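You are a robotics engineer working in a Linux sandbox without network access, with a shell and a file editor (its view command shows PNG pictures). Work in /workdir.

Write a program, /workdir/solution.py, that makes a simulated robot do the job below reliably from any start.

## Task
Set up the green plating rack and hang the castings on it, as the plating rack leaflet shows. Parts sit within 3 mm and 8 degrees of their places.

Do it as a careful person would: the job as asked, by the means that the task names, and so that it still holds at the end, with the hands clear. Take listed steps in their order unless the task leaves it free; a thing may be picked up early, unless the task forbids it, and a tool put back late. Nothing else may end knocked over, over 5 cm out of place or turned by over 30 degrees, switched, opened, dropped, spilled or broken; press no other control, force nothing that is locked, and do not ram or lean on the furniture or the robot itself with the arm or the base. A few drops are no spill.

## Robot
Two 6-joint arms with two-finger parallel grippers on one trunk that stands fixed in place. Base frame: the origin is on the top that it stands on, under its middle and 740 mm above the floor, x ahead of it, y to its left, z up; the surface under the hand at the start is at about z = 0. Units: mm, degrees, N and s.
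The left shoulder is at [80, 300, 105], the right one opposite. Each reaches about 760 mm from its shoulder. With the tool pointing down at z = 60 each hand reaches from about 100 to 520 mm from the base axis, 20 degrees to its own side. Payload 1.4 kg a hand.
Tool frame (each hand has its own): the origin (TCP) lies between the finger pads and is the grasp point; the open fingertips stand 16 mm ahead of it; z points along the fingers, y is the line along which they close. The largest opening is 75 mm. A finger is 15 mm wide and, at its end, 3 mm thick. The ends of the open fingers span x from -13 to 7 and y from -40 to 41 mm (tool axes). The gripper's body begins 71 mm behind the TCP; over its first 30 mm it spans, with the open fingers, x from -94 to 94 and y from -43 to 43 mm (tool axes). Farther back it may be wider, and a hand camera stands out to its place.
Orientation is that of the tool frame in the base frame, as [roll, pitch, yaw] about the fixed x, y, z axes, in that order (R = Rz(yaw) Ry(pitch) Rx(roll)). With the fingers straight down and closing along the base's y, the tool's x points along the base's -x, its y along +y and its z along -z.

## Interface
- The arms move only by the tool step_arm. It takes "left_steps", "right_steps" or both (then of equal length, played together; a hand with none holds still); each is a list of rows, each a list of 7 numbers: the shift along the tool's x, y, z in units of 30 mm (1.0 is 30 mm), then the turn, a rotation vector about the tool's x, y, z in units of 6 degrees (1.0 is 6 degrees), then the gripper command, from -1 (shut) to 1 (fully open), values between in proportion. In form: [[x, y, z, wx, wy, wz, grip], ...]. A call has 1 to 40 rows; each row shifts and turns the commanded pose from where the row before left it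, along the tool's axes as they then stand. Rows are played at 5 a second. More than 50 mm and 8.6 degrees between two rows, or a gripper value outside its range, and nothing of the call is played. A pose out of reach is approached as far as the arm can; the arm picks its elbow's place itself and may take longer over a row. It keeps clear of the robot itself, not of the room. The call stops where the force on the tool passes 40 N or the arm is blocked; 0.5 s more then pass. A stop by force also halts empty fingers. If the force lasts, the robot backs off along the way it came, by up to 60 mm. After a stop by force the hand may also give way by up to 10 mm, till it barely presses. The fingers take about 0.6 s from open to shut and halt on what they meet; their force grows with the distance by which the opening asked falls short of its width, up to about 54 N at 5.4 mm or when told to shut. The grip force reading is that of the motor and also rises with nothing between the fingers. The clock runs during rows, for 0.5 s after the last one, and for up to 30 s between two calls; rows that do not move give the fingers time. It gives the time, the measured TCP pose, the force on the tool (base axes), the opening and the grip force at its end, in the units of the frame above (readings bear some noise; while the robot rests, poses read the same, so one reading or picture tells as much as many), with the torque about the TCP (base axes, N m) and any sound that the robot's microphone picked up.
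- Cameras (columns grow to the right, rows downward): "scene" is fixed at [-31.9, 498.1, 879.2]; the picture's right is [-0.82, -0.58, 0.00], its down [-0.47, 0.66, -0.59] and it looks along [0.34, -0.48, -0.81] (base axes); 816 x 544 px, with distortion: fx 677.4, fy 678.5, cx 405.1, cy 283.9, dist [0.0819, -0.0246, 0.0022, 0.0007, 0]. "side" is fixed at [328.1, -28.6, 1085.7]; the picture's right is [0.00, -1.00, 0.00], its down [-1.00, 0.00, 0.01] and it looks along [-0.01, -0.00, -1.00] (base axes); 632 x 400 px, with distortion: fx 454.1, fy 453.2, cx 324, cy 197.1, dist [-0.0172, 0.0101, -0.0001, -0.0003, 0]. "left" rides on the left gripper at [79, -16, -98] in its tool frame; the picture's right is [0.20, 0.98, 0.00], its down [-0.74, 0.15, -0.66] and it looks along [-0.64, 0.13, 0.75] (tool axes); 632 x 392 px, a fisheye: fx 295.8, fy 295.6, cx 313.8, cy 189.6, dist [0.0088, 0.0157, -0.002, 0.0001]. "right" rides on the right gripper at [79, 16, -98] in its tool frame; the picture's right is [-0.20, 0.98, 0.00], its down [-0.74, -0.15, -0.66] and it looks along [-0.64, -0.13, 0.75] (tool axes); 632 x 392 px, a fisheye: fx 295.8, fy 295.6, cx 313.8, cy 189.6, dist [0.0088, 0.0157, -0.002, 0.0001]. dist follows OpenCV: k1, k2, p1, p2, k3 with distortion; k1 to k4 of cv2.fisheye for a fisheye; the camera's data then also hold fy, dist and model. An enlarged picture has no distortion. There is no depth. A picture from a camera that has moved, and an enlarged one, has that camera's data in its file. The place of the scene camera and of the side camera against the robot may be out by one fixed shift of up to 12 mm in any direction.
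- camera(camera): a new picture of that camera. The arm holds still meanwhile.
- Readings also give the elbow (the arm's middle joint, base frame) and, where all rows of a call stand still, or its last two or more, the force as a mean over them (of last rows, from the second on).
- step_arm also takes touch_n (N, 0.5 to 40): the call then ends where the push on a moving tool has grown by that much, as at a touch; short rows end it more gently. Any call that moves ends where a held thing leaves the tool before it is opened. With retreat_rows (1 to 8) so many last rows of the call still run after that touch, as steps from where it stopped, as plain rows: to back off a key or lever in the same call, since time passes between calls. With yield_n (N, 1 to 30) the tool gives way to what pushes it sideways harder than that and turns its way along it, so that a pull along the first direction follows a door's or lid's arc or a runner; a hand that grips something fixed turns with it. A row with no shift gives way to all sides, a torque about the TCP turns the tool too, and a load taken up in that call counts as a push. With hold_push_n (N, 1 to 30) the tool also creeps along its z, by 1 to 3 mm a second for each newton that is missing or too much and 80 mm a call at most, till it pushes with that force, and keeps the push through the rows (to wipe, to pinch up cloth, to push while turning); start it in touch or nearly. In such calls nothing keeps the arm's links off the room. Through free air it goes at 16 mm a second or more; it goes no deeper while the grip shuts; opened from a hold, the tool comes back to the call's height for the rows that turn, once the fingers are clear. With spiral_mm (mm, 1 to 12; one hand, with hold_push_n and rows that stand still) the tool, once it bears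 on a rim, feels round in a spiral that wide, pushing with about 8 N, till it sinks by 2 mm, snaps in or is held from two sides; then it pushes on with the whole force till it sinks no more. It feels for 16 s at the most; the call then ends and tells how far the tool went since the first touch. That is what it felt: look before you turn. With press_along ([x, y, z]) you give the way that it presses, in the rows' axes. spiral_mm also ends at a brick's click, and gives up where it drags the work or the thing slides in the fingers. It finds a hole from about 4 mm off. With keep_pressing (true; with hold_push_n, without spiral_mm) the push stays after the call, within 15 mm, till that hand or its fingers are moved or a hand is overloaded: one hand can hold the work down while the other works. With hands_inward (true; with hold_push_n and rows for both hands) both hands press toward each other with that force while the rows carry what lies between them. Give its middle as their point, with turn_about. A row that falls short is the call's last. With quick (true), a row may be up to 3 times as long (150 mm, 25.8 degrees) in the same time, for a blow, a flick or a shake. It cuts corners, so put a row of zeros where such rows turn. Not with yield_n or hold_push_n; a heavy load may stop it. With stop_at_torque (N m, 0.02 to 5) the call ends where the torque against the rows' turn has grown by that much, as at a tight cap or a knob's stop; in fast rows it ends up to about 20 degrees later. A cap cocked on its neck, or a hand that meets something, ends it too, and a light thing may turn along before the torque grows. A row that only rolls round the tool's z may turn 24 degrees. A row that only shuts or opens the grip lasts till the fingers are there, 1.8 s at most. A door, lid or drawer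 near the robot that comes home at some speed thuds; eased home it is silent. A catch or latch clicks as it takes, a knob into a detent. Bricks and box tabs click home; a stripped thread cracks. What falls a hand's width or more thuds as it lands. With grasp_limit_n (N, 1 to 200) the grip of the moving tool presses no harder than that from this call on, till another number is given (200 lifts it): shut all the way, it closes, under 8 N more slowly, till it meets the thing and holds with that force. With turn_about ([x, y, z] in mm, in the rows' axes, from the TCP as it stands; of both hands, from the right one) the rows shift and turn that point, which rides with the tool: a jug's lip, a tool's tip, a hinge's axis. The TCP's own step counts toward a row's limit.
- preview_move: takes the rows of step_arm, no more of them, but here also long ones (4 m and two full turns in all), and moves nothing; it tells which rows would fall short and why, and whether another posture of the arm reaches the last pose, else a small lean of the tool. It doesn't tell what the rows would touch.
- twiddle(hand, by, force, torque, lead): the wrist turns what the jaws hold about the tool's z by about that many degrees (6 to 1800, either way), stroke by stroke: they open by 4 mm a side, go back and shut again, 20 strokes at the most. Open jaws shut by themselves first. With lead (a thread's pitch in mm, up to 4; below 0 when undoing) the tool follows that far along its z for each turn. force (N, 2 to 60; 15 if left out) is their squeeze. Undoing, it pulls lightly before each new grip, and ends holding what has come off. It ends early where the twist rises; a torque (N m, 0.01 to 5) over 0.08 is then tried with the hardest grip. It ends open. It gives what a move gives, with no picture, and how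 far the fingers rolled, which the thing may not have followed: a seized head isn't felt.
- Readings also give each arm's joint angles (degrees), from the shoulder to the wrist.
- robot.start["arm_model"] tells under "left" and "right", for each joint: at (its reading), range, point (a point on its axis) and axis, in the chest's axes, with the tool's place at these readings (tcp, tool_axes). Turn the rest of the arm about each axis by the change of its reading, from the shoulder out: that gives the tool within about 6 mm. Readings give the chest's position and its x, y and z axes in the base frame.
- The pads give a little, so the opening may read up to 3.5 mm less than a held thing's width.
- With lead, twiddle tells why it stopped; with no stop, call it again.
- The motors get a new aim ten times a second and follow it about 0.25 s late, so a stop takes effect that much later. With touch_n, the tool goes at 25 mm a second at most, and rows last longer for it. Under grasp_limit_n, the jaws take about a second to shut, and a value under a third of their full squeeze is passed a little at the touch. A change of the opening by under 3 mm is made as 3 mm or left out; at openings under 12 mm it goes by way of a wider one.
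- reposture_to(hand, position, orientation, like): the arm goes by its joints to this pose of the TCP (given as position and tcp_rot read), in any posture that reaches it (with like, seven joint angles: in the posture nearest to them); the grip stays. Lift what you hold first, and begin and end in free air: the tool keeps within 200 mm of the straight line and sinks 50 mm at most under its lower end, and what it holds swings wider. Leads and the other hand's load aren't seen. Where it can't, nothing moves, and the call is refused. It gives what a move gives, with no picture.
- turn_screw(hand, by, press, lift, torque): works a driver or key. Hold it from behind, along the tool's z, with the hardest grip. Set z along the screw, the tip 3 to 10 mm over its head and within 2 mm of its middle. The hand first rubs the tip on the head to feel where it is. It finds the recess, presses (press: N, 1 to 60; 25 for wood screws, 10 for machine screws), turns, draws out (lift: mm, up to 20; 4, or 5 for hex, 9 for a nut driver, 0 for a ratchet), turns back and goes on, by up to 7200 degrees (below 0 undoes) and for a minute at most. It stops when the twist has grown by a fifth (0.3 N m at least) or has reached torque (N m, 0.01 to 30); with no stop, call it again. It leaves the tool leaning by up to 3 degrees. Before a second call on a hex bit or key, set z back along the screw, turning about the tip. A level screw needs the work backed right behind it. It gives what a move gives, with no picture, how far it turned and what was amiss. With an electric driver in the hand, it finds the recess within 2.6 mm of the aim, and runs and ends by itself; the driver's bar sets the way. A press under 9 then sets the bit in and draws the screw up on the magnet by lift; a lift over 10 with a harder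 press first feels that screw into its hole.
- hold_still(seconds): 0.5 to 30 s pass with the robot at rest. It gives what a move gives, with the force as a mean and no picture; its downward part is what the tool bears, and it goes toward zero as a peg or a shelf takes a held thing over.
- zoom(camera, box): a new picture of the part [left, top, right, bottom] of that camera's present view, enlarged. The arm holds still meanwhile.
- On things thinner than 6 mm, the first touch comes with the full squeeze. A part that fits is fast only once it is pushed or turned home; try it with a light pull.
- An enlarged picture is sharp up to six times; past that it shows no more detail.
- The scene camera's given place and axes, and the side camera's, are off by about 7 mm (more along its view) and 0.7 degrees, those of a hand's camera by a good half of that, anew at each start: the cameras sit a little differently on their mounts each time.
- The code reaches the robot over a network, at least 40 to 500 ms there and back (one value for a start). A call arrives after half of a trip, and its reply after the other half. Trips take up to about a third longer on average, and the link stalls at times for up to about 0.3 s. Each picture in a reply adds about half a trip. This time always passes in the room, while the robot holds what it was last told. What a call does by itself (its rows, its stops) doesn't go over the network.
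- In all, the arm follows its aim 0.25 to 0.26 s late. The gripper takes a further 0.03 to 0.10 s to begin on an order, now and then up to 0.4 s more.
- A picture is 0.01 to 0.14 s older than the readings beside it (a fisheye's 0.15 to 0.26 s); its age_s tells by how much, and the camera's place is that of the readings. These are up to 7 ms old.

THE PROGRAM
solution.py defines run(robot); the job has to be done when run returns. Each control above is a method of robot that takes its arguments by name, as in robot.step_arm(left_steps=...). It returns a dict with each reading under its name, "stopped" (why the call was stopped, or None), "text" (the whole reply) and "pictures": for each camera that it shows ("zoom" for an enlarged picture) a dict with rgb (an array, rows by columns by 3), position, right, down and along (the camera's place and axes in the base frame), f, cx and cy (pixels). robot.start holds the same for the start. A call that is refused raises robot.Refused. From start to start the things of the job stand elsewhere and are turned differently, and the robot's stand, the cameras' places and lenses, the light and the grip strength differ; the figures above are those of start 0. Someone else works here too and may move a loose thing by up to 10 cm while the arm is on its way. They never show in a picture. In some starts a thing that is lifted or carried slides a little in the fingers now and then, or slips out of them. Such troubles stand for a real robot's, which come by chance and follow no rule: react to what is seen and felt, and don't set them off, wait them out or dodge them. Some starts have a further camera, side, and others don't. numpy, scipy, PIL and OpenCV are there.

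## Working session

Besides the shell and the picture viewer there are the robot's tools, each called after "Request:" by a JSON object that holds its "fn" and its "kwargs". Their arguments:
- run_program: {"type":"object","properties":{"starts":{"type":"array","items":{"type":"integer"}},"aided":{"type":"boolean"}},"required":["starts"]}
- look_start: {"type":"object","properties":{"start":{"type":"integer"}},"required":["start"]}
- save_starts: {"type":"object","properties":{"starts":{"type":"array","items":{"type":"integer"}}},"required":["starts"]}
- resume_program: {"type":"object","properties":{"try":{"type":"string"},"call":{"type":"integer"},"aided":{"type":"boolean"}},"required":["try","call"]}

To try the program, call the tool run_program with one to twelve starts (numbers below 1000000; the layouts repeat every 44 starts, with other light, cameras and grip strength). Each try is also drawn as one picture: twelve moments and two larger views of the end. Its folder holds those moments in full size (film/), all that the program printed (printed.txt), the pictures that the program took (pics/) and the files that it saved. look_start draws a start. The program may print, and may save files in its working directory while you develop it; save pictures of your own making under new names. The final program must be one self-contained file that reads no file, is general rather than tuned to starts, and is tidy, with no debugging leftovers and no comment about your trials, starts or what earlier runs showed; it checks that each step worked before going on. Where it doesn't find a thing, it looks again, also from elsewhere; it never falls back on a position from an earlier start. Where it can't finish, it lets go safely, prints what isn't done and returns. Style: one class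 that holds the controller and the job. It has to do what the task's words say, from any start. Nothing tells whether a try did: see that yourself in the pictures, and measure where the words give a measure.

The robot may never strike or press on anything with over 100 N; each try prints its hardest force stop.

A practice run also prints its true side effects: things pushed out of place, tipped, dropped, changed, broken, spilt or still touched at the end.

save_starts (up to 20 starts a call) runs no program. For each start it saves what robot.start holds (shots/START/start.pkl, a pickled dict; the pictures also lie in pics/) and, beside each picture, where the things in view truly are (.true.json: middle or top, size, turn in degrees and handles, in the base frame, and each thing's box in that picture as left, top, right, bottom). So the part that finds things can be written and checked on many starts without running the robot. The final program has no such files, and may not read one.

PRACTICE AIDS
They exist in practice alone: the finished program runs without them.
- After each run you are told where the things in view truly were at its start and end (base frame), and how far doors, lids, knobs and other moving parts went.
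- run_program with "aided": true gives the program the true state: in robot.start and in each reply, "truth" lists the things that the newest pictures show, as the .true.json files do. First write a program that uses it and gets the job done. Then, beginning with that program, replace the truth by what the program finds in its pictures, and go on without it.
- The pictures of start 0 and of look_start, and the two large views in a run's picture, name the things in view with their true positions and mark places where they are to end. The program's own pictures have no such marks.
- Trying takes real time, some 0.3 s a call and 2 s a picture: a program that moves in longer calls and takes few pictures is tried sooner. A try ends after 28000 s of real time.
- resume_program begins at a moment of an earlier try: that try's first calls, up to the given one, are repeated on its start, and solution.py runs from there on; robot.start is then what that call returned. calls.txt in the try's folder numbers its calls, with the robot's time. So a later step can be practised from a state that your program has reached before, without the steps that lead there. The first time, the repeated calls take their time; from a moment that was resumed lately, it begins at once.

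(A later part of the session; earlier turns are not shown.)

```bash
cd /workdir && cat src/p3.py
```

```text
# ---------------------------------------------------------------- the job's parts, seats and grasps

def seats():
    """The leaflet's steps in order: each part's kind, its pose in the rack's frame and the bar that it hangs on.

    A large hoop beside a pocket is let go off the middle of its prong, which leaves room for the outer finger.
    """
    def seat(kind, pose, base=None):
        outer = (kind == 'large hoop') * np.fix(pose[1, 3] / PRONGS[-1])
        aim = pose @ frame(0, -4 * outer, 1.2 * abs(outer))
        return Bag(kind=kind, pose=pose, aim=aim, base=base, thing=None, attempts=0)

    bars = [seat('bar', frame(x, 0, top - POCKET_DEPTH + 9)) for x, top in POCKETS]
    castings = [seat(kind, bar.pose @ frame(-13.5, y, -7 - np.sqrt((radius - WALL) ** 2 - 2.5 ** 2)), bar)
                for (kind, radius), bar in zip(RADIUS.items(), bars[::-1])
                for y in np.take(PRONGS, [3, 0, 2, 1] if kind == 'large hoop' else [3, 2, 1, 0])]
    return bars + castings + [seat('hook', frame(POST_X, y, POST_TOP + 6.9)) for y in (POST_Y, -POST_Y)]


def resting(kind):
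    """The ways in which a part lies on a level top, the usual one first."""
    if kind in RADIUS:
        return [frame(z=RADIUS[kind]), frame(z=3.5, ry=90)]
    if kind == 'hook':
        return [frame(z=6.5, rx=96), frame(z=6.5, rx=-96)]
    return [frame(z=9), frame(z=3, ry=90), frame(z=9.3, ry=-150)]


def propped(pose):
    """The poses that a part may have instead of this one if it lies on the edge of something."""
    return [frame(*pose[:3, 3] + 3 * UP, 28 * np.cos(way), 28 * np.sin(way)) @ frame(*-pose[:3, 3]) @ pose
            for way in np.arange(8) * np.pi / 4]


def grasp(at, tilt, pad_x, pad_z, width, cost, askew=np.eye(4)):
    """A tool pose in a part's frame: down on to `at`, tilted toward its x, with that spot of the pads on it.

    Fingers that come `askew` turn the part square with them as they close; `righting` is that turn in the tool's frame.
    """
    tool = frame(ry=180 - tilt) @ frame(-pad_x, 0, -pad_z)
    return Bag(pose=at @ askew @ tool, width=width, cost=cost, righting=inv(tool) @ askew @ tool)


def righted(way):
    return Bag(pose=way.pose @ inv(way.righting), width=way.width)


def released_at(kind, pose, way):
    """Where to let go of a part so that it comes to lie at `pose`.  A bar or hook held by its faces topples over."""
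    if kind == 'hook' and abs(way.pose[1, 1]) > .9:
        return frame(z=2.5) @ pose @ frame(rz=50 * np.sign(pose[2, 1]))
    if kind != 'bar' or way.width > 10 or abs(pose[2, 0]) < .9:
        return pose
    side = np.sign(way.pose[2, 2])
    return pose @ frame(3, 0, 9 * side, ry=55 * side) @ frame(-3, 0, -9 * side)


def grasps(kind):
    if kind in RADIUS:
        deep = {'ring': (.5, 11), 'medium hoop': (1, 12), 'large hoop': (0, 11.8)}[kind]
        ways = [(tilt, *deep) for tilt in (45, 39, 32, 54, 20, 5, -15)]
        ways += [(62, -2.3, 13.7), (70, -1.5, 14.2), (80, -.5, 14), (90, 1, 13.7)]
        return [grasp(np.eye(4), *way, 2 * RADIUS[kind], abs(way[0] - 43) / 10) for way in ways]
    if kind == 'bar':
        ways = [(60, 14), (60, 24), (60, 2), (55, -12), (45, 14), (45, 25), (45, 34), (30, 34), (35, 40), (25, 45),
                (15, 49)]
        from_above = [grasp(frame(0, end * along, max(1.5, tilt / 2 - 20), rz=-90 * end), tilt, 1, 12, 6,
                            abs(tilt - 14) / 15 + (60 - along) / 15) for along, tilt in ways for end in (1, -1)]
        return from_above + [grasp(frame(0, end * along, ry=-90) @ frame(rz=-90 * end), tilt, 1, 14, 18,
                                   abs(tilt - 10) / 15 + 3 - along / 20)
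                             for along in (56, 4) for tilt in (-12, 0, 15, 30) for end in (1, -1)]
    return [grasp(frame(rx=90 * face) @ frame(rz=90 * face * end), tilt, 1 + 1.5 * end, 13, 11.8, abs(tilt + 20) / 15)
            for tilt in (-20, -10, 0, 15) for face in (1, -1) for end in (1, -1)]


def shifting_grasps(kind):
    """Further grasps, which serve only to move a part out of a narrow place."""
    if kind in RADIUS:
        return ([grasp(frame(z=RADIUS[kind] - 2, rz=90), tilt, 1, 12.5, 7, 2) for tilt in (0, 30, -25)]
                + [grasp(frame(z=RADIUS[kind] - 4, rz=90), 0, 0, 11.5, 7, 16 + abs(lean) / 5,
                         frame(rz=turn) @ frame(rx=lean))
                   for turn in (0, -30, 30) for lean in (0, -18, 18) if turn or lean]
                + [grasp(np.eye(4), -32, .5, 11, 2 * RADIUS[kind], 3)])
    if kind == 'bar':
        ways = [(0, 0), (0, -20), (30, 0), (30, -20), (55, -10), (95, -10), (-85, 25), (-105, 14), (-105, 40)]
        return [grasp(frame(ry=over) @ frame(0, -end * along, 1.5, rz=-90 * end), tilt, 1, 12, 6, 1 + abs(along) / 20)
                for over in (0, 180) for along, tilt in ([(-4, 0), (-4, 25), (-56, 10), (48, 0)] if over else ways)
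                for end in (1, -1)]
    spots = [(frame(), 11.8, 0)] + [(spot, 5.6, lean) for lean in (0, -25, 25) for spot in (
        frame(z=-18), frame(z=20), frame(3.8, 0, 35.2, ry=45), frame(13, 0, 39, ry=90), frame(26, 0, 22))]
    ways = [(spot @ frame(rz=lean) @ frame(rx=90 * face) @ frame(rz=90), width, lean)
            for spot, width, lean in spots for face in (1, -1)]
    ways += [(frame(26, 0, 21, rz=lean) @ frame(ry=90), 5.6, lean) for lean in (0, -20, 20)]
    return [grasp(at @ frame(rz=turn), tilt, 1 + tilt / 15, 14, width,
                  1 + abs(tilt) / 30 + 3 * (width < 6) + abs(lean) / 12)
            for at, width, lean in ways for tilt in (0, -30, 35) for turn in (0, 180)]


def likenesses(kind):
    """The turns that leave a part as it is."""
    if kind not in RADIUS:
        return np.eye(4)[None]
    return np.array([frame(rz=flip) @ frame(rx=roll) for flip in (0, 180) for roll in range(0, 360, 9)])


PARTS = ['bar', *RADIUS, 'hook']
GRASPS = {kind: grasps(kind) for kind in PARTS}
TURNING_GRASPS = [grasp(frame(z=2, rz=way), tilt, 1.5, 12, 11.8, abs(tilt - 45) / 15)
                  for tilt in (45, 35, 60) for way in (0, 90, -90, 180)]
SHIFTING_GRASPS = {kind: GRASPS[kind] + shifting_grasps(kind) for kind in PARTS}
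LIKENESSES = {kind: likenesses(kind) for kind in PARTS}
TRAY_SLOTS = [(kind, frame(x, y, 5 + RADIUS[kind])) for kind, y in (('medium hoop', -3.8), ('large hoop', 52.2))
              for x in (-60, -20, 20, 60)]

SPARE_OPENING = {False: 14., True: 10.}  # on the table and at the rack
BACK_OFF = 28.
ATTEMPTS = 12
FAILED_MEASURES = (ArithmeticError, IndexError, ValueError, cv2.error)  # from a picture with nothing to measure
TIGHT = 20.  # the cost of a reach that leaves no margin
THREADING = {'ring': 9.5, 'medium hoop': 11., 'large hoop': 11.}  # how high a casting is held to pass the prong's lip
RUBBING = [(2.5, 0), (0, 2.5), (-2.5, 0), (0, -2.5), (2.4, 2.4), (-2.4, 2.4), (-2.4, -2.4), (2.4, -2.4), (0, 0)]
SEAT_PLAY = {'bar': [2., 1., .5], 'hook': [3., 3., 6.], **dict.fromkeys(RADIUS, [1., 1., 6.])}  # likely turns
PARKED = np.array([0., -25, 110, 80, 0, 0])
MAST = np.array([[np.interp(z, [90, 570, 760], [0, -168, -120]), 0, z, 48 if z < 60 else 32]
                 for z in range(0, 760, 30)])
FEET = np.array([[60, side * y, z, 50] for side in (1, -1) for y, z in ((235, 30), (365, 30), (300, 60), (300, 130))])
# An arm's errors: joint offsets, sag and play, then the tool's pose and the foot's place.
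ARM_SIGMAS = np.r_[[2.] * 6, [.15] * 6, [.12] * 6, [1.5] * 3, [.4] * 3, [3.] * 3]
ARM_GUESS = np.r_[[0.] * 12, [-.14, -.04, -.04, -.12, -.14, -.18], [0.] * 9]
# A joint's lag: its friction, the friction's growth with load, its sag under the arm's weight and under a bar's;
# then the drift of the command.
LAG_GUESS = np.r_[.38, .17, .45, .54, .63, .58, 0, .12, .07, .28, .33, 0, 0, -.026, -.028, -.04, -.06, 0,
                  0, .03, .047, .35, .48, .45, 0, 0, 0]
LAG_SIGMAS = np.r_[[.13] * 6, 0, .02, .03, .08, .1, 0, [.03] * 6, 0, .012, .015, .1, .1, .1, [.3] * 3]
WEIGHT = {'bar': 1., 'hook': .17, **dict.fromkeys(RADIUS, .05)}
LEAST_STEP = np.array([.12, .35, .25, .15, .15, .15])  # friction lets no joint move by less
REACH = np.array([7., 7, 6, 4, 4, 2.5])  # mm for a degree of each joint
# Ways out of a narrow place: a shift in the base's axes, and one back along the fingers.
ESCAPES = [(0, 0, 45, 0), (0, 0, 100, 0), (0, 0, 0, 50), (0, 0, 0, 110), (-70, 0, 30, 0), (0, 70, 5, 0), (0, -70, 5, 0)]
HOME_GROUND = CORNERS[::2, :2] * [400, 385] + [140, 0]  # what the arms cover at the start
MAP_LOW, MAP_HIGH, MAP_CELL = np.array([-40, -800]), np.array([800, 800]), 4
MAP_CELLS = np.mgrid[MAP_LOW[0]:MAP_HIGH[0]:MAP_CELL, MAP_LOW[1]:MAP_HIGH[1]:MAP_CELL, 0:1][..., 0].transpose(1, 2, 0)


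def map_cells(points):
    cells = np.clip((points[:, :2] - MAP_LOW) / MAP_CELL + .5, 0, np.subtract(MAP_CELLS.shape[:2], 1))
    return tuple(cells.astype(int).T)


def cheapest(options):
    return min(options, key=lambda option: option.cost, default=None)


class Setback(Exception):
    """A step did not work out; the job looks again and goes on."""


class PlatingRackJob:
    """Controls both arms, and fills the rack's seats in the leaflet's order."""

    def __init__(self, robot):
        self.robot = robot
        self.lenses = dict(robot.start['pictures'])
        self.fixed = {name: self.given_pose(lens) for name, lens in self.lenses.items() if name in ('scene', 'side')}
        size = len(ARM_GUESS)
        self.arms = [self.new_arm('left', 1, slice(0, size)), self.new_arm('right', -1, slice(size, 2 * size))]
        self.read(robot.start)
        self.errors = np.r_[ARM_GUESS, ARM_GUESS, 0, 0, 0]  # those of both arms, then the rack's x, y and heading
        self.errors_cov = np.diag(np.square(np.r_[ARM_SIGMAS, ARM_SIGMAS, 15, 15, 2]))
        self.seats = seats()
        self.rack = Bag(kind='frame', pose=np.eye(4), seat=None)
        self.things = []
        self.tries = []
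        self.empty_places = []
        self.set_aside = []
        self.busy = None
        self.in_doubt = True
        self.searched_all = False
        self.overviews = []
        self.backdrops = {}
        self.clutter_depth = np.full((MAP_HIGH - MAP_LOW) // MAP_CELL, -200., np.float32)
        self.clutter_tall = np.zeros(self.clutter_depth.shape, bool)
        self.open_table = np.zeros(self.clutter_depth.shape, bool)
        self.walls = ConvexHull(HOME_GROUND).equations
        self.arm_room = 30.
        self.daring = 0.  # how much of its margins a hand may use up to get at a part in a narrow place

    @staticmethod
    def given_pose(lens):
        pose = frame(*lens['position'])
        pose[:3, :3] = Rotation.from_matrix(np.array([lens['right'], lens['down'], lens['along']]).T).as_matrix()
        return pose

    def new_arm(self, name, side, part):
        start = self.robot.start
        tool = frame(*start[name + '_position'])
        tool[:3, :3] = Rotation.from_euler('xyz', start[name + '_tcp_rot'], degrees=True).as_matrix()
        q = angles_for(side, tool)
        return Bag(name=name, side=side, part=part, q=q, aim=q.copy(), play=np.zeros(6), grip=75., opening=75.,
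                   mount=inv(tool) @ self.given_pose(self.lenses[name]), mount_cov=spread([2.2, 2.2, 4.5, .2, .2, .3]),
                   trim=np.eye(4), lag=LAG_GUESS, lag_cov=np.diag(np.square(LAG_SIGMAS)), told=None,
                   held=None, hold=None, first_hold=None, width=0., in_step=False, way_out=[], came_by=[],
                   body_room=12., bumps=[])

    # ------------------------------------------------------------ moving an arm

    def read(self, reply):
        for arm in self.arms:
            arm.told = [float(angle) for angle in reply[arm.name + '_joint angles']]
            q = (np.delete(arm.told, 2) - [0, 0, 0, 0, 90, 0]) * [-arm.side, 1, 1, 1, -arm.side, -arm.side]
            frames = chain(arm.side, q)
            rows = jacobian(frames, frames[-1, :3, 3])[:3]
            q += rows.T @ np.linalg.solve(rows @ rows.T + np.eye(3), reply[arm.name + '_position'] - frames[-1, :3, 3])
            arm.play = np.clip(arm.play + np.where(abs(q - arm.q) > .08, q - arm.q, 0) / .18, -1, 1)
            arm.q, arm.opening = q, reply[arm.name + '_gripper_width']

    def tool_pose(self, arm, q=None, errors=None):
        """Where the tool truly is, now or at the joint readings q."""
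        q, play = (arm.q, arm.play) if q is None else (q, 0)
        own = (self.errors if errors is None else errors)[arm.part]
        true = q + own[:6] + own[6:12] * gravity(chain(arm.side, q)) + own[12:18] * play
        return frame(*own[24:]) @ chain(arm.side, true)[-1] @ frame(*own[18:24]) @ arm.trim

    def solve(self, arm, pose):
        """The joint readings at which the tool truly has this pose."""
        q = ideal = angles_for(arm.side, pose)
        for _ in range(3):
            if leeway(q) > -10:
                q = q + ideal - angles_for(arm.side, self.tool_pose(arm, q))
        return q

    @staticmethod
    def lag_terms(arm, q, way):
        """What each joint's lag depends on, and the covariance of what that leaves open."""
        frames = chain(arm.side, q)
        load, drift = gravity(frames), np.linalg.pinv(jacobian(frames, frames[-1, :3, 3]))[:, :3]
        burden = np.zeros(6)
        if arm.held:
            burden = WEIGHT[arm.held.kind] * jacobian(frames, (frames[-1] @ arm.hold)[:3, 3])[2]
        return (np.hstack([np.diag(way), np.diag(way * abs(load)), np.diag(load), np.diag(burden), drift]),
                .5 ** 2 * drift @ drift.T + np.diag(np.square([.04, .08, .08, .14, .13, .14])))

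    def lag(self, arm, q, way):
        """How far each joint comes to rest behind its command."""
        return self.lag_terms(arm, q, way)[0] @ arm.lag

    def learn_lag(self, arm, way):
        arm.lag_cov[-3:, -3:] += .15 ** 2 * np.eye(3)
        terms, noise = self.lag_terms(arm, arm.q, way)
        moved = way != 0
        terms, surprise = terms[moved], (arm.aim - arm.q - terms @ arm.lag)[moved]
        weight = inv(terms @ arm.lag_cov @ terms.T + noise[moved][:, moved])
        gain = arm.lag_cov @ terms.T @ weight
        arm.lag = arm.lag + gain @ surprise / max(1, np.sqrt(surprise @ weight @ surprise / 15))
        arm.lag_cov -= gain @ terms @ arm.lag_cov

    def play_rows(self, arm, aims, **options):
        poses = [chain(arm.side, q)[-1] for q in [arm.aim] + aims]
        rows = [[*map(float, twist(inv(a) @ b) / [30, 30, 30, 6, 6, 6]), arm.grip / 37.5 - 1]
                for a, b in zip(poses, poses[1:])]
        for first in range(0, len(rows), 40):
            reply = self.robot.step_arm(**{arm.name + '_steps': rows[first:first + 40]}, **options)
            self.read(reply)
            arm.aim = aims[first:first + 40][-1]
            halted = reply['stopped'] or 'short' in reply['text']
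            if halted and 'left the tool' not in reply['text'] or 'leant' in reply['text']:
                arm.bumps.append(arm.q)
            if halted:
                arm.in_step, self.busy = False, None
                if 'other arm' in reply['text']:
                    self.arm_room = min(self.arm_room + 8, 54)
                if "robot's body" in reply['text']:
                    arm.body_room = min(arm.body_room + 6, 30)
                raise Setback(f"the {arm.name} arm stopped: {reply['stopped'] or 'a row fell short'}")

    def drive(self, arm, path, pace=30., free=True):
        """Moves smoothly through these joint readings, by up to `pace` mm a row, aiming ahead by the joints' lag."""
        self.get_in_step(arm)
        aims, lengths, q, play, slack = [arm.aim], [0.], arm.q, arm.play, self.errors[arm.part][12:18]
        for target in path:
            change = target - q - slack * play
            way = np.sign(change) * (abs(change) > .6 * LEAST_STEP)
            before, q, play = q, np.where(way, target - slack * way, q), np.where(way, way, play)
            taut = before + self.lag(arm, before, .7 * way)
            aims.append(np.where(way * (aims[-1] - taut) > 0, aims[-1], taut))
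            aim, least = q + self.lag(arm, q, way), aims[-1] + np.clip(q - before, -.4, .4) * .7
            aims.append(np.clip(np.where(way * (least - aim) > 0, least, aim), LOWEST, HIGHEST))
        for a, b in zip(aims, aims[1:]):
            poses = [chain(arm.side, q)[-1] for q in np.linspace(a, b, 7)]
            steps = np.array([twist(inv(c) @ d) for c, d in zip(poses, poses[1:])]) * [1, 1, 1, 5, 5, 5]
            lengths.append(lengths[-1] + 6 * norm(steps.reshape(-1, 3), axis=1).max() + 1e-6)
        times = np.linspace(0, 1, 4 + int(1.5 * lengths[-1] / pace))[1:]
        along = lengths[-1] * np.r_[times ** 2 * (3 - 2 * times), 1]
        self.play_rows(arm, list(np.array([np.interp(along, lengths, column) for column in np.transpose(aims)]).T))
        self.learn_lag(arm, free * way * (way * (arm.q - before) > .25))

    def glide(self, arm, poses, pace=8., free=True):
        """Moves the tool through these poses in straight lines."""
        here, path = self.tool_pose(arm), []
        for pose in poses:
            change = twist(inv(here) @ pose)
            shares = np.linspace(0, 1, 2 + int(max(norm(change[:3]) / 30, norm(change[3:]) / 6)))[1:]
            path += [self.solve(arm, here @ frame(*share * change)) for share in shares]
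            here = pose
        if leeway(np.array(path)).min() < -1:
            raise Setback(f'out of reach of the {arm.name} arm')
        self.drive(arm, path, pace, free)

    def settle(self, arm, target, about, tolerance, free=True):
        """Nudges the fewest joints until the tool is at `target`, within a tolerance given in the frame `about`."""
        rider, tolerance, misses = inv(target) @ about, np.array(tolerance, float), [np.inf] * 3
        for _ in range(6 if free else 3):
            here = self.tool_pose(arm) @ rider
            miss = twist(inv(here) @ about) / tolerance
            misses.append(norm(miss))
            if abs(miss).max() < 1 or misses[-1] > .9 * misses[-4 if free else -3]:
                return
            rows = np.kron(np.eye(2), here[:3, :3].T) @ jacobian(chain(arm.side, arm.q), here[:3, 3])
            rows /= tolerance[:, None]
            choices, noise = [(miss @ miss, np.zeros(6))], self.lag_terms(arm, arm.q, np.zeros(6))[1]
            for used in list(itertools.product((False, True), repeat=6))[1:]:
                step = np.linalg.lstsq(rows * used, miss, rcond=None)[0] * used
                step = np.sign(step) * np.maximum(abs(step), LEAST_STEP)
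                scatter = np.sum(rows * used @ noise * rows * used)
                choices.append((np.sum((miss - rows @ step) ** 2) + .6 * scatter, step))
            step = min(choices, key=lambda choice: choice[0])[1]
            if not step.any():
                return
            self.drive(arm, [arm.q + self.errors[arm.part][12:18] * arm.play + step], 5., free)

    def set_grip(self, arm, opening):
        self.get_in_step(arm)
        arm.grip = float(np.clip(opening, 0, 75))
        self.play_rows(arm, [arm.aim] * 3)

    def get_in_step(self, arm, afresh=False):
        """Gives the arm a command that is known exactly, since rows only count from the last one and drift."""
        if arm.in_step and not afresh:
            return
        aim, doubt = np.clip(arm.q, LOWEST + .5, HIGHEST - .5), 0.
        pose = chain(arm.side, aim)[-1]
        turned = Rotation.from_matrix(pose[:3, :3]).as_euler('xyz', degrees=True)
        try:
            self.read(self.robot.reposture_to(hand=arm.name, position=pose[:3, 3].tolist(),
                                              orientation=turned.tolist(), like=arm.told))
        except self.robot.Refused:
            if arm.in_step:
                return
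            doubt = 6.
        arm.aim, arm.in_step, arm.lag = aim, True, np.r_[arm.lag[:-3], 0, 0, 0]
        arm.lag_cov[-3:], arm.lag_cov[:, -3:] = 0, 0
        arm.lag_cov[-3:, -3:] = doubt ** 2 * np.eye(3)

    # ------------------------------------------------------------ keeping clear

    def body_balls(self, arm, q, tool, opening, first_link=10):
        hand = hand_balls(arm.side, round(opening))
        return np.vstack([np.c_[apply(tool, hand[:, :3]), hand[:, 3]], link_balls(chain(arm.side, q))[first_link:]])

    def other(self, arm):
        return self.arms[arm.side > 0]

    def robot_balls(self, arms):
        """Balls that cover the mast and, with the room that the robot keeps around them, these arms as they stand."""
        balls = np.vstack([np.zeros((0, 4))]
                          + [self.body_balls(arm, arm.q, self.tool_pose(arm), 75, 0) for arm in arms])
        balls[balls[:, 3] < 1, 3] = 20
        return np.vstack([MAST, balls[balls[:, 3] > 6] + [0, 0, 0, self.arm_room]])

    def body_gap(self, arm, q):
        """The distance from the open hand to its upper arm, to the feet of arms and mast, and to former stops."""
        frames = chain(arm.side, q)
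        hand, own = self.body_balls(arm, q, frames[-1], 75, -5), np.vstack([link_balls(frames)[:10], MAST[:4], FEET])
        return min([(cdist(hand[:, :3], own[:, :3]) - hand[:, 3:] - own[:, 3]).min()]
                   + [norm((q - bump) * REACH) / 2 - 10 for bump in arm.bumps])

    def clutter_gap(self, balls, cautious):
        """The distance to things that are not the job's.  They are taken to slope, or to be sheer if `cautious`."""
        depth, tall = self.clutter_depth[map_cells(balls)], self.clutter_tall[map_cells(balls)]
        above = np.where(tall, balls[:, 2] - 330 if cautious else (balls[:, 2] - 12 - 1.45 * depth) / 1.76, np.inf)
        return (np.maximum(-depth, np.minimum(above, balls[:, 2] - 22)) - balls[:, 3]).min()

    def gaps(self, balls, others, ignored=(), enough=10., cautious=False):
        """The distances from these balls to the table, the walls, the clutter, the balls `others` and each thing."""
        sides = (-balls[:, :2] @ self.walls[:, :2].T - self.walls[:, 2]).min(1, initial=1e3) - .6 * balls[:, 3]
        low, high = (balls[:, :3] - balls[:, 3:]).min(0), (balls[:, :3] + balls[:, 3:]).max(0)
        others = others[box_distance(others[:, :3] - (low + high) / 2, (high - low) / 2) < others[:, 3] + enough]
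        gaps = [(balls[:, 2] - balls[:, 3]).min(), (sides - balls[:, 3]).min(),
                *(self.clutter_gap(balls, sheer) for sheer in range(1 + cautious)),
                (cdist(balls[:, :3], others[:, :3]) - balls[:, 3:] - others[:, 3]).min(initial=enough)]
        for thing in self.things:
            shape = SHAPES[thing.kind]
            middle, size = apply(thing.pose, shape.middle), abs(thing.pose[:3, :3]) @ shape.half + 25
            near = (middle + size > low).all() and (middle - size < high).all() and all(thing is not x for x in ignored)
            gaps.append(gap_to(shape, thing.pose, balls, enough) if near else enough)
        return np.minimum(enough, gaps)

    def gap(self, *arguments, **options):
        return self.gaps(*arguments, **options).min()

    def gaps_at(self, arm, q, others, cautious):
        """The same for an arm and its load at the joint readings q, and its hand's distance to the robot's body."""
        tool = self.tool_pose(arm, q)
        balls = self.body_balls(arm, q, tool, max(arm.grip, arm.opening))
        if arm.held:
            load = SHAPES[arm.held.kind].balls
            balls = np.vstack([balls, np.c_[apply(tool @ arm.hold, load[:, :3]), load[:, 3]]])
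        return np.r_[self.gaps(balls, others, [arm.held], 16., cautious),
                     min(16., self.body_gap(arm, q) + 10 - arm.body_room)]

    def route(self, arm, goal, margin, cautious=False):
        """Joint readings that lead to the goal clear of everything, or None."""
        others = self.robot_balls([self.other(arm)])
        ends = [arm.q, goal]
        end_gaps = [self.gaps_at(arm, q, others, cautious) for q in ends]
        rng = np.random.default_rng(len(self.tries))
        nodes = ends + [q + [0, -lift, fold, 0, 0, 0] for q in ends for lift in (7, 15, 28) for fold in (-10, 0, 18)]
        nodes += [q + [swing, -lift, 0, 0, 0, 0] for q in ends for swing, lift in itertools.product((-6, 6), (3, 20))]
        nodes += [np.r_[q[0], PARKED[1:4] + [0, -raised, 0], q[4:] * roll] for q in ends for raised in (0, 25)
                  for roll in (0, 1)]
        nodes += [arm.q + (goal - arm.q) * share + rng.normal([0, -15, -5, 0, 0, 0], [12, 14, 18, 15, 12, 15])
                  for share in np.linspace(0, 1, 40)]
        nodes += [self.solve(arm, frame(*shift) @ self.tool_pose(arm, q) @ frame(z=-out))
                  for q in ends for *shift, out in ESCAPES]
        nodes += arm.came_by

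        def has_room(q):
            needed = np.min([gaps - 2 + norm((q - end) * REACH) / 8 for gaps, end in zip(end_gaps, ends)], 0)
            needed = np.minimum(needed, margin if cautious else np.minimum(2 + needed / 4, margin))
            return (self.gaps_at(arm, q, others, cautious) >= needed).all()

        spare = min(3, leeway(np.array(ends)).min() - .1)
        nodes = np.array(ends + [q for q in nodes[2:] if leeway(q) > spare and q[1] > PARKED[1] - 8 and has_room(q)])
        lengths = cdist(nodes * REACH, nodes * REACH) + 25
        cleared = set()

        def is_clear(a, b):
            if all(map(has_room, rng.permutation(np.linspace(nodes[a], nodes[b], 2 + int(lengths[a, b] / 18))[1:-1]))):
                cleared.add((a, b))
            else:
                lengths[a, b] = lengths[b, a] = np.inf
            return (a, b) in cleared

        for _ in range(250):
            following, path = dijkstra(lengths, indices=1, return_predecessors=True)[1], [0]
            if following[0] < 0:
                break
            while path[-1] != 1:
                path.append(following[path[-1]])
            if all(leg in cleared or is_clear(*leg) for leg in zip(path, path[1:])):
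                return list(nodes[path[1:]])
        return None

    def travel(self, arm, goal, grip=None, insist=True):
        """Goes to these joint readings by a clear way; if it insists, the other arm has to swing out of that."""
        if leeway(goal) < 0:
            raise Setback(f'out of reach of the {arm.name} arm')
        arm.grip = arm.grip if grip is None else float(grip)
        path = self.route(arm, goal, 13, True) or self.route(arm, goal, 9)
        if not path and insist:
            self.attempt(self.park, self.other(arm), -50 * arm.side, None, False)
            path = self.route(arm, goal, 9) or self.route(arm, goal, 1)
        if not path:
            raise Setback(f'no clear way for the {arm.name} arm')
        arm.came_by = [arm.q] + path
        self.drive(arm, path, 24. if arm.held else 36.)

    @staticmethod
    def idle_swing(arm, rack):
        toward = rack[:2, 3] - np.multiply(JOINTS[0][0][:2], [1, arm.side])
        return np.degrees(np.arctan2(toward[1], toward[0])) + 42 * arm.side

    def stand_by(self, arm, postures, others=None, insist=True):
        """Brings an arm to the first of these postures for which there is room."""
        others = self.robot_balls([self.other(arm)]) if others is None else others
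        goal = max(postures, key=lambda q: self.gaps_at(arm, q, others, True).min())
        if abs(goal - arm.q).max() > 4:
            self.travel(arm, goal, insist=insist)

    def park(self, arm, swing=None, others=None, insist=True):
        """Folds an arm up, facing as near to `swing` as there is room; by default away from the rack."""
        swing = self.idle_swing(arm, self.rack.pose) if swing is None else swing
        self.stand_by(arm, [PARKED + [swing + turn, 0, -raised, 0, 0, 0] for turn in sorted(range(-60, 61, 15), key=abs)
                            for raised in (0, 25)], others, insist)

    def uncover(self, place):
        """Parks the arms where they hide from the fixed cameras the fewest seats of a rack at that place."""
        rays = np.vstack([np.linspace(camera[:3, 3], apply(place, seat.pose[:3, 3]), 40)
                          for camera in self.fixed.values() for seat in self.seats])
        postures = [PARKED + [swing, 30 * lean, -40 * lean, 0, 0, 0] for swing in range(-105, 106, 15)
                    for lean in range(3)]

        def cost(arm, q):
            balls = self.body_balls(arm, q, self.tool_pose(arm, q), 0, 0)
            hidden = (cdist(rays, balls[:, :3]) < balls[:, 3] + 20).reshape(len(rays) // 40, -1).any(1)
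            return hidden.sum() + abs(q[0] - self.idle_swing(arm, place)) / 40 + q[1] / 15

        for arm in self.arms:
            self.attempt(self.stand_by, arm, sorted(postures, key=functools.partial(cost, arm)))

    def room_for(self, arm, tool):
        """The balls that the other arm has to keep clear of when this one goes to that pose."""
        return np.vstack([self.robot_balls([arm]),
                          self.body_balls(arm, self.solve(arm, tool), tool, 75) + [0, 0, 0, self.arm_room + 18]])

    def make_way(self, arm, tool):
        """Parks the other arm unless it is idle and well clear of where this one is going."""
        idle, others = self.other(arm), self.room_for(arm, tool)
        if self.busy is not arm or self.gaps_at(idle, idle.q, others, False).min() < 15:
            self.park(idle, others=others)
        self.busy = arm
```

```bash
cd /workdir && python3 a45.py 47.80 325; python3 a45.py 47.81 174 446 687
```

```text
325 tip from [ 477.64 -103.38   11.61] want [ 478.05 -101.87   -1.13] got [ 476.93 -101.89   11.24] tcp miss [-1.05 -0.24 12.32] dq [-0.3  -0.88 -1.11  2.05 -0.9  -0.04] z axis [-0.02  0.17 -0.99] part [ 477.64 -106.2     0.93]
174 tip from [ 270.82 -171.45   11.34] want [ 271.94 -169.73    1.2 ] got [ 270.89 -171.33   11.05] tcp miss [-1.02 -1.48  9.85] dq [ 0.04 -0.97 -1.24  2.55  0.34  0.17] z axis [ 0.01 -0.01 -1.  ] part [ 272.12 -168.28    3.45]
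446 tip from [239.38 -35.62  21.74] want [239.2  -37.28   6.91] got [239.12 -35.93  20.8 ] tcp miss [-0.44  1.29 13.75] dq [-0.52 -1.12 -0.85  2.14 -1.28 -0.07] z axis [ 0.25  0.23 -0.94] part [236.02 -40.68   8.81]
687 tip from [ 268.73 -216.5    12.43] want [ 267.95 -217.39    3.75] got [ 269.55 -216.8    11.72] tcp miss [1.31 0.75 7.75] dq [ 0.67 -0.48 -0.87  1.74  1.38  0.81] z axis [ 0.34 -0.35 -0.87] part [ 265.38 -216.23    4.01]
```

```bash
cd /workdir && ./w.sh 47.81 170 204 | cut -c1-220 | head -70; python3 v.py s400 r47.81 172 173 174 175 176 177
```

```text
[170] grip 33.4 33.2 
[170] review
[170] travel left
[171] travel right
[173] fit#128 gauged_view green v73scene 1.00 n785 [-2.15 2.47 -.37 -.07 -.01 .3]
[174] fit#129 gauged_view green v74side .94 n834 [-2.59 3.19 -.9 .1 .05 .38]
[174] survey
[176] fit#138 check_rack frame v75scene .98 n459 [-1.53 2.69 -.17 -.02 -.01 .29]
[176] fit#139 check_rack frame v76side .85 n478 [-3.3 2.76 -.13 .02 -.03 .25]
[177] fit#140 find_tray tray v77scene .92 n190 [369.7 -185.4 0 .1]
[177] fit#141 find_tray medium hoop v77scene .77 n123 [-.56 .17 -.24 0 .01 -.01]
[177] fit#142 find_tray medium hoop v77scene .75 n128 [-.54 .2 -.26 0 .01 -.01]
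[177] fit#143 find_tray medium hoop v77scene .71 n136 [-.52 .19 -.27 0 .01 -.01]
[177] fit#144 find_tray medium hoop v77scene .71 n126 [-.47 .18 -.27 0 0 -.01]
[177] fit#145 find_tray large hoop v77scene .56 n173 [-.64 .3 -.27 0 0 -.02]
[177] fit#146 find_tray large hoop v77scene .64 n167 [-.58 .31 -.26 0 .01 -.03]
[177] fit#147 find_tray large hoop v77scene .62 n159 [-.5 .26 -.23 0 .01 -.02]
[177] fit#148 find_tray large hoop v77scene .76 n144 [-.45 .12 -.2 0 .01 -.02]
[178] fit#149 find_block block v78scene .55 n118 [560.9 -329.9 .2 94.7]
[179] fit#150 find_block block v79scene 1.00 n118 [233.6 47.5 0 91.8]
[180] fit#151 identify ring v80scene .60 n52 [227.1 631 11.4 90.5]
[180] fit#152 identify ring v80scene .62 n42 [238.7 638.4 6.6 -168.]
[180] fit#153 identify hook v80scene .24 n42 [235.1 632.9 6 92.4]
[181] fit#154 identify ring v81scene .88 n101 [258.1 -183.5 12.1 60.4]
[181] fit#155 identify hook v81scene .15 n151 [263.6 -190 6.6 50.5]
[182] fit#156 identify ring v82scene .91 n108 [490.2 -196 11.6 57.5]
[182] fit#157 identify hook v82scene .25 n114 [498.9 -205.5 6.3 51.1]
[183] fit#158 identify ring v83scene .24 n92 [215.8 -174.5 12.2 12.5]
[183] fit#159 identify ring v83scene .33 n114 [211.7 -156.9 3.8 -113.7]
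[183] fit#160 identify hook v83scene 1.00 n157 [221.6 -183.4 6.6 -176.9]
[184] fit#161 identify ring v84scene .41 n124 [116.9 -89.7 11.6 40.6]
[184] fit#162 identify ring v84scene .28 n115 [131.3 -96.2 7.9 14.1]
[184] fit#163 identify hook v84scene .99 n147 [112.1 -87.1 5.9 40.3]
[185] fit#164 find_block block v85side 1.00 n118 [233.4 47.6 .1 91.8]
[186] fit#165 identify ring v86side .86 n103 [493.2 -156.7 11.7 -1.]
[186] fit#166 identify hook v86side .12 n163 [492.2 -154.2 6.6 2.4]
[187] fit#167 identify ring v87side .20 n120 [438.4 795.2 11.7 86.2]
[187] fit#168 identify ring v87side .23 n105 [438.7 797.1 6.1 -88.4]
[187] fit#169 identify hook v87side .16 n97 [442.2 796.5 6.6 101.5]
[187] travel left
[189] travel right
[193] fit#170 find_block block v90scene .00 n118 [424.5 -728.6 0 119.2]
[194] fit#171 identify ring v91scene .89 n113 [272.1 -168.7 3.4 -29.4]
[194] fit#172 identify hook v91scene .17 n109 [272.7 -161.6 6.6 -145.]
[194] plan ring
[194] plan ring
[194] -> right [272 -169 3.] grasp [-14 0 1 0 90 .] via (array([260., -80., 4.]), 30) 32.0
[194] pick right ring 
[195] travel right
[197] fit#173 part ring .81 n120 [271.3 -168.2 3.8 -29.1]
[197] CORRECT right [273 -168 17.] [.8 -.5 -.4] [.3 -.1 -.1]
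[197] is [256.0, -177.0, 4.0, -101.0, 90]
[199] fit#174 part ring .83 n104 [272.1 -168.3 3.4 -30.2]
[199] is [256.0, -177.0, 4.0, -101.0, 90]
[200] !! pick something is in the way to the ring
[200] PRINT something is in the way to the ring 
[200] recover
[201] survey
[201] travel left
[203] travel right
```

View /workdir/m.png

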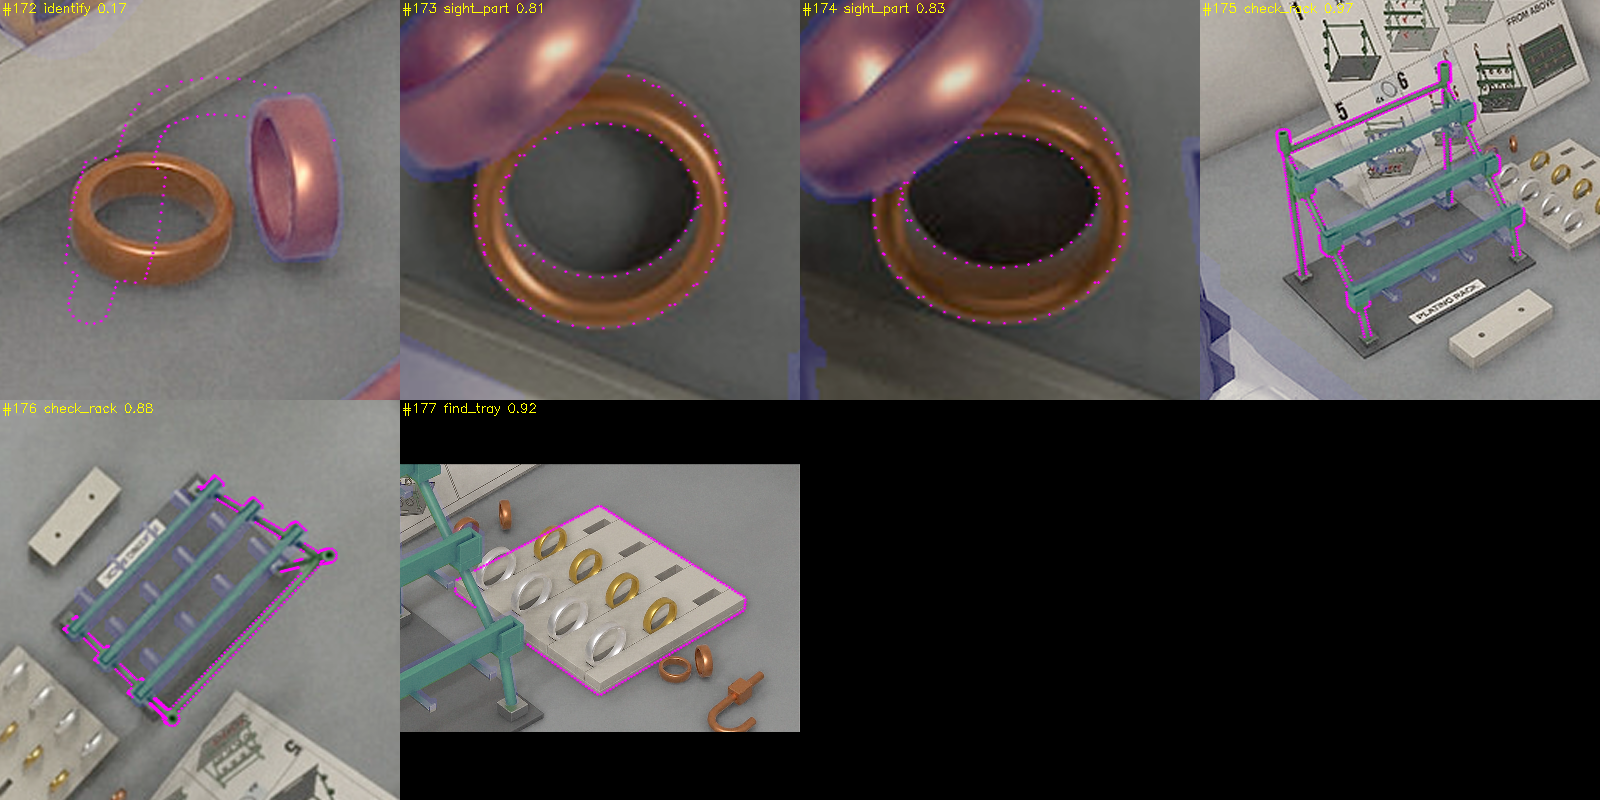

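```bash
cd /workdir && cp -r src old/src_047 && cat ed.py | head -30 && cat > e1.py <<'EOF'
from ed import *
rep("""        if first:
            self.correct_arm(arm, apply(found.pose @ inv(thing.pose), near), near)
""","""        if first and norm(twist(inv(thing.pose) @ found.pose)[3:]) < 18:
            self.correct_arm(arm, apply(found.pose @ inv(thing.pose), near), near)
""")
rep("""        target = thing.pose @ grip
        if norm((self.tool_pose(arm) - target)[:3, 3]) > 6:
""","""        target = thing.pose @ grip
        if (self.tool_pose(arm) - target)[2, 3] > 5 and not on_rack:  # a finger may stand on an edge beside the part
            self.set_grip(arm, grasp.width + 4)
            self.glide(arm, [target], 5., free=False)
        if norm((self.tool_pose(arm) - target)[:3, 3]) > 6:
""")
EOF
python3 e1.py && python3 wrap.py; ./mk.sh final; python3 chk.py
```

```text
import glob
def rep(a,b,n=1):
    hit=[f for f in glob.glob('/workdir/src/*') if a in open(f).read()]
    assert len(hit)==1,(len(hit),a[:70]);s=open(hit[0]).read();assert n==0 or s.count(a)==n,(s.count(a),a[:70]);open(hit[0],'w').write(s.replace(a,b))
def span(a,z,b):
    hit=[f for f in glob.glob('/workdir/src/p*') if a in open(f).read()];assert len(hit)==1,(len(hit),a[:70])
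    s=open(hit[0]).read();assert s.count(a)==1,a;i=s.index(a);j=s.index(z,i+1) if z else len(s);open(hit[0],'w').write(s[:i]+b+s[j:])
2389 solution.py
undefined set() unused set()
{'setback'} unused {'_'}
```

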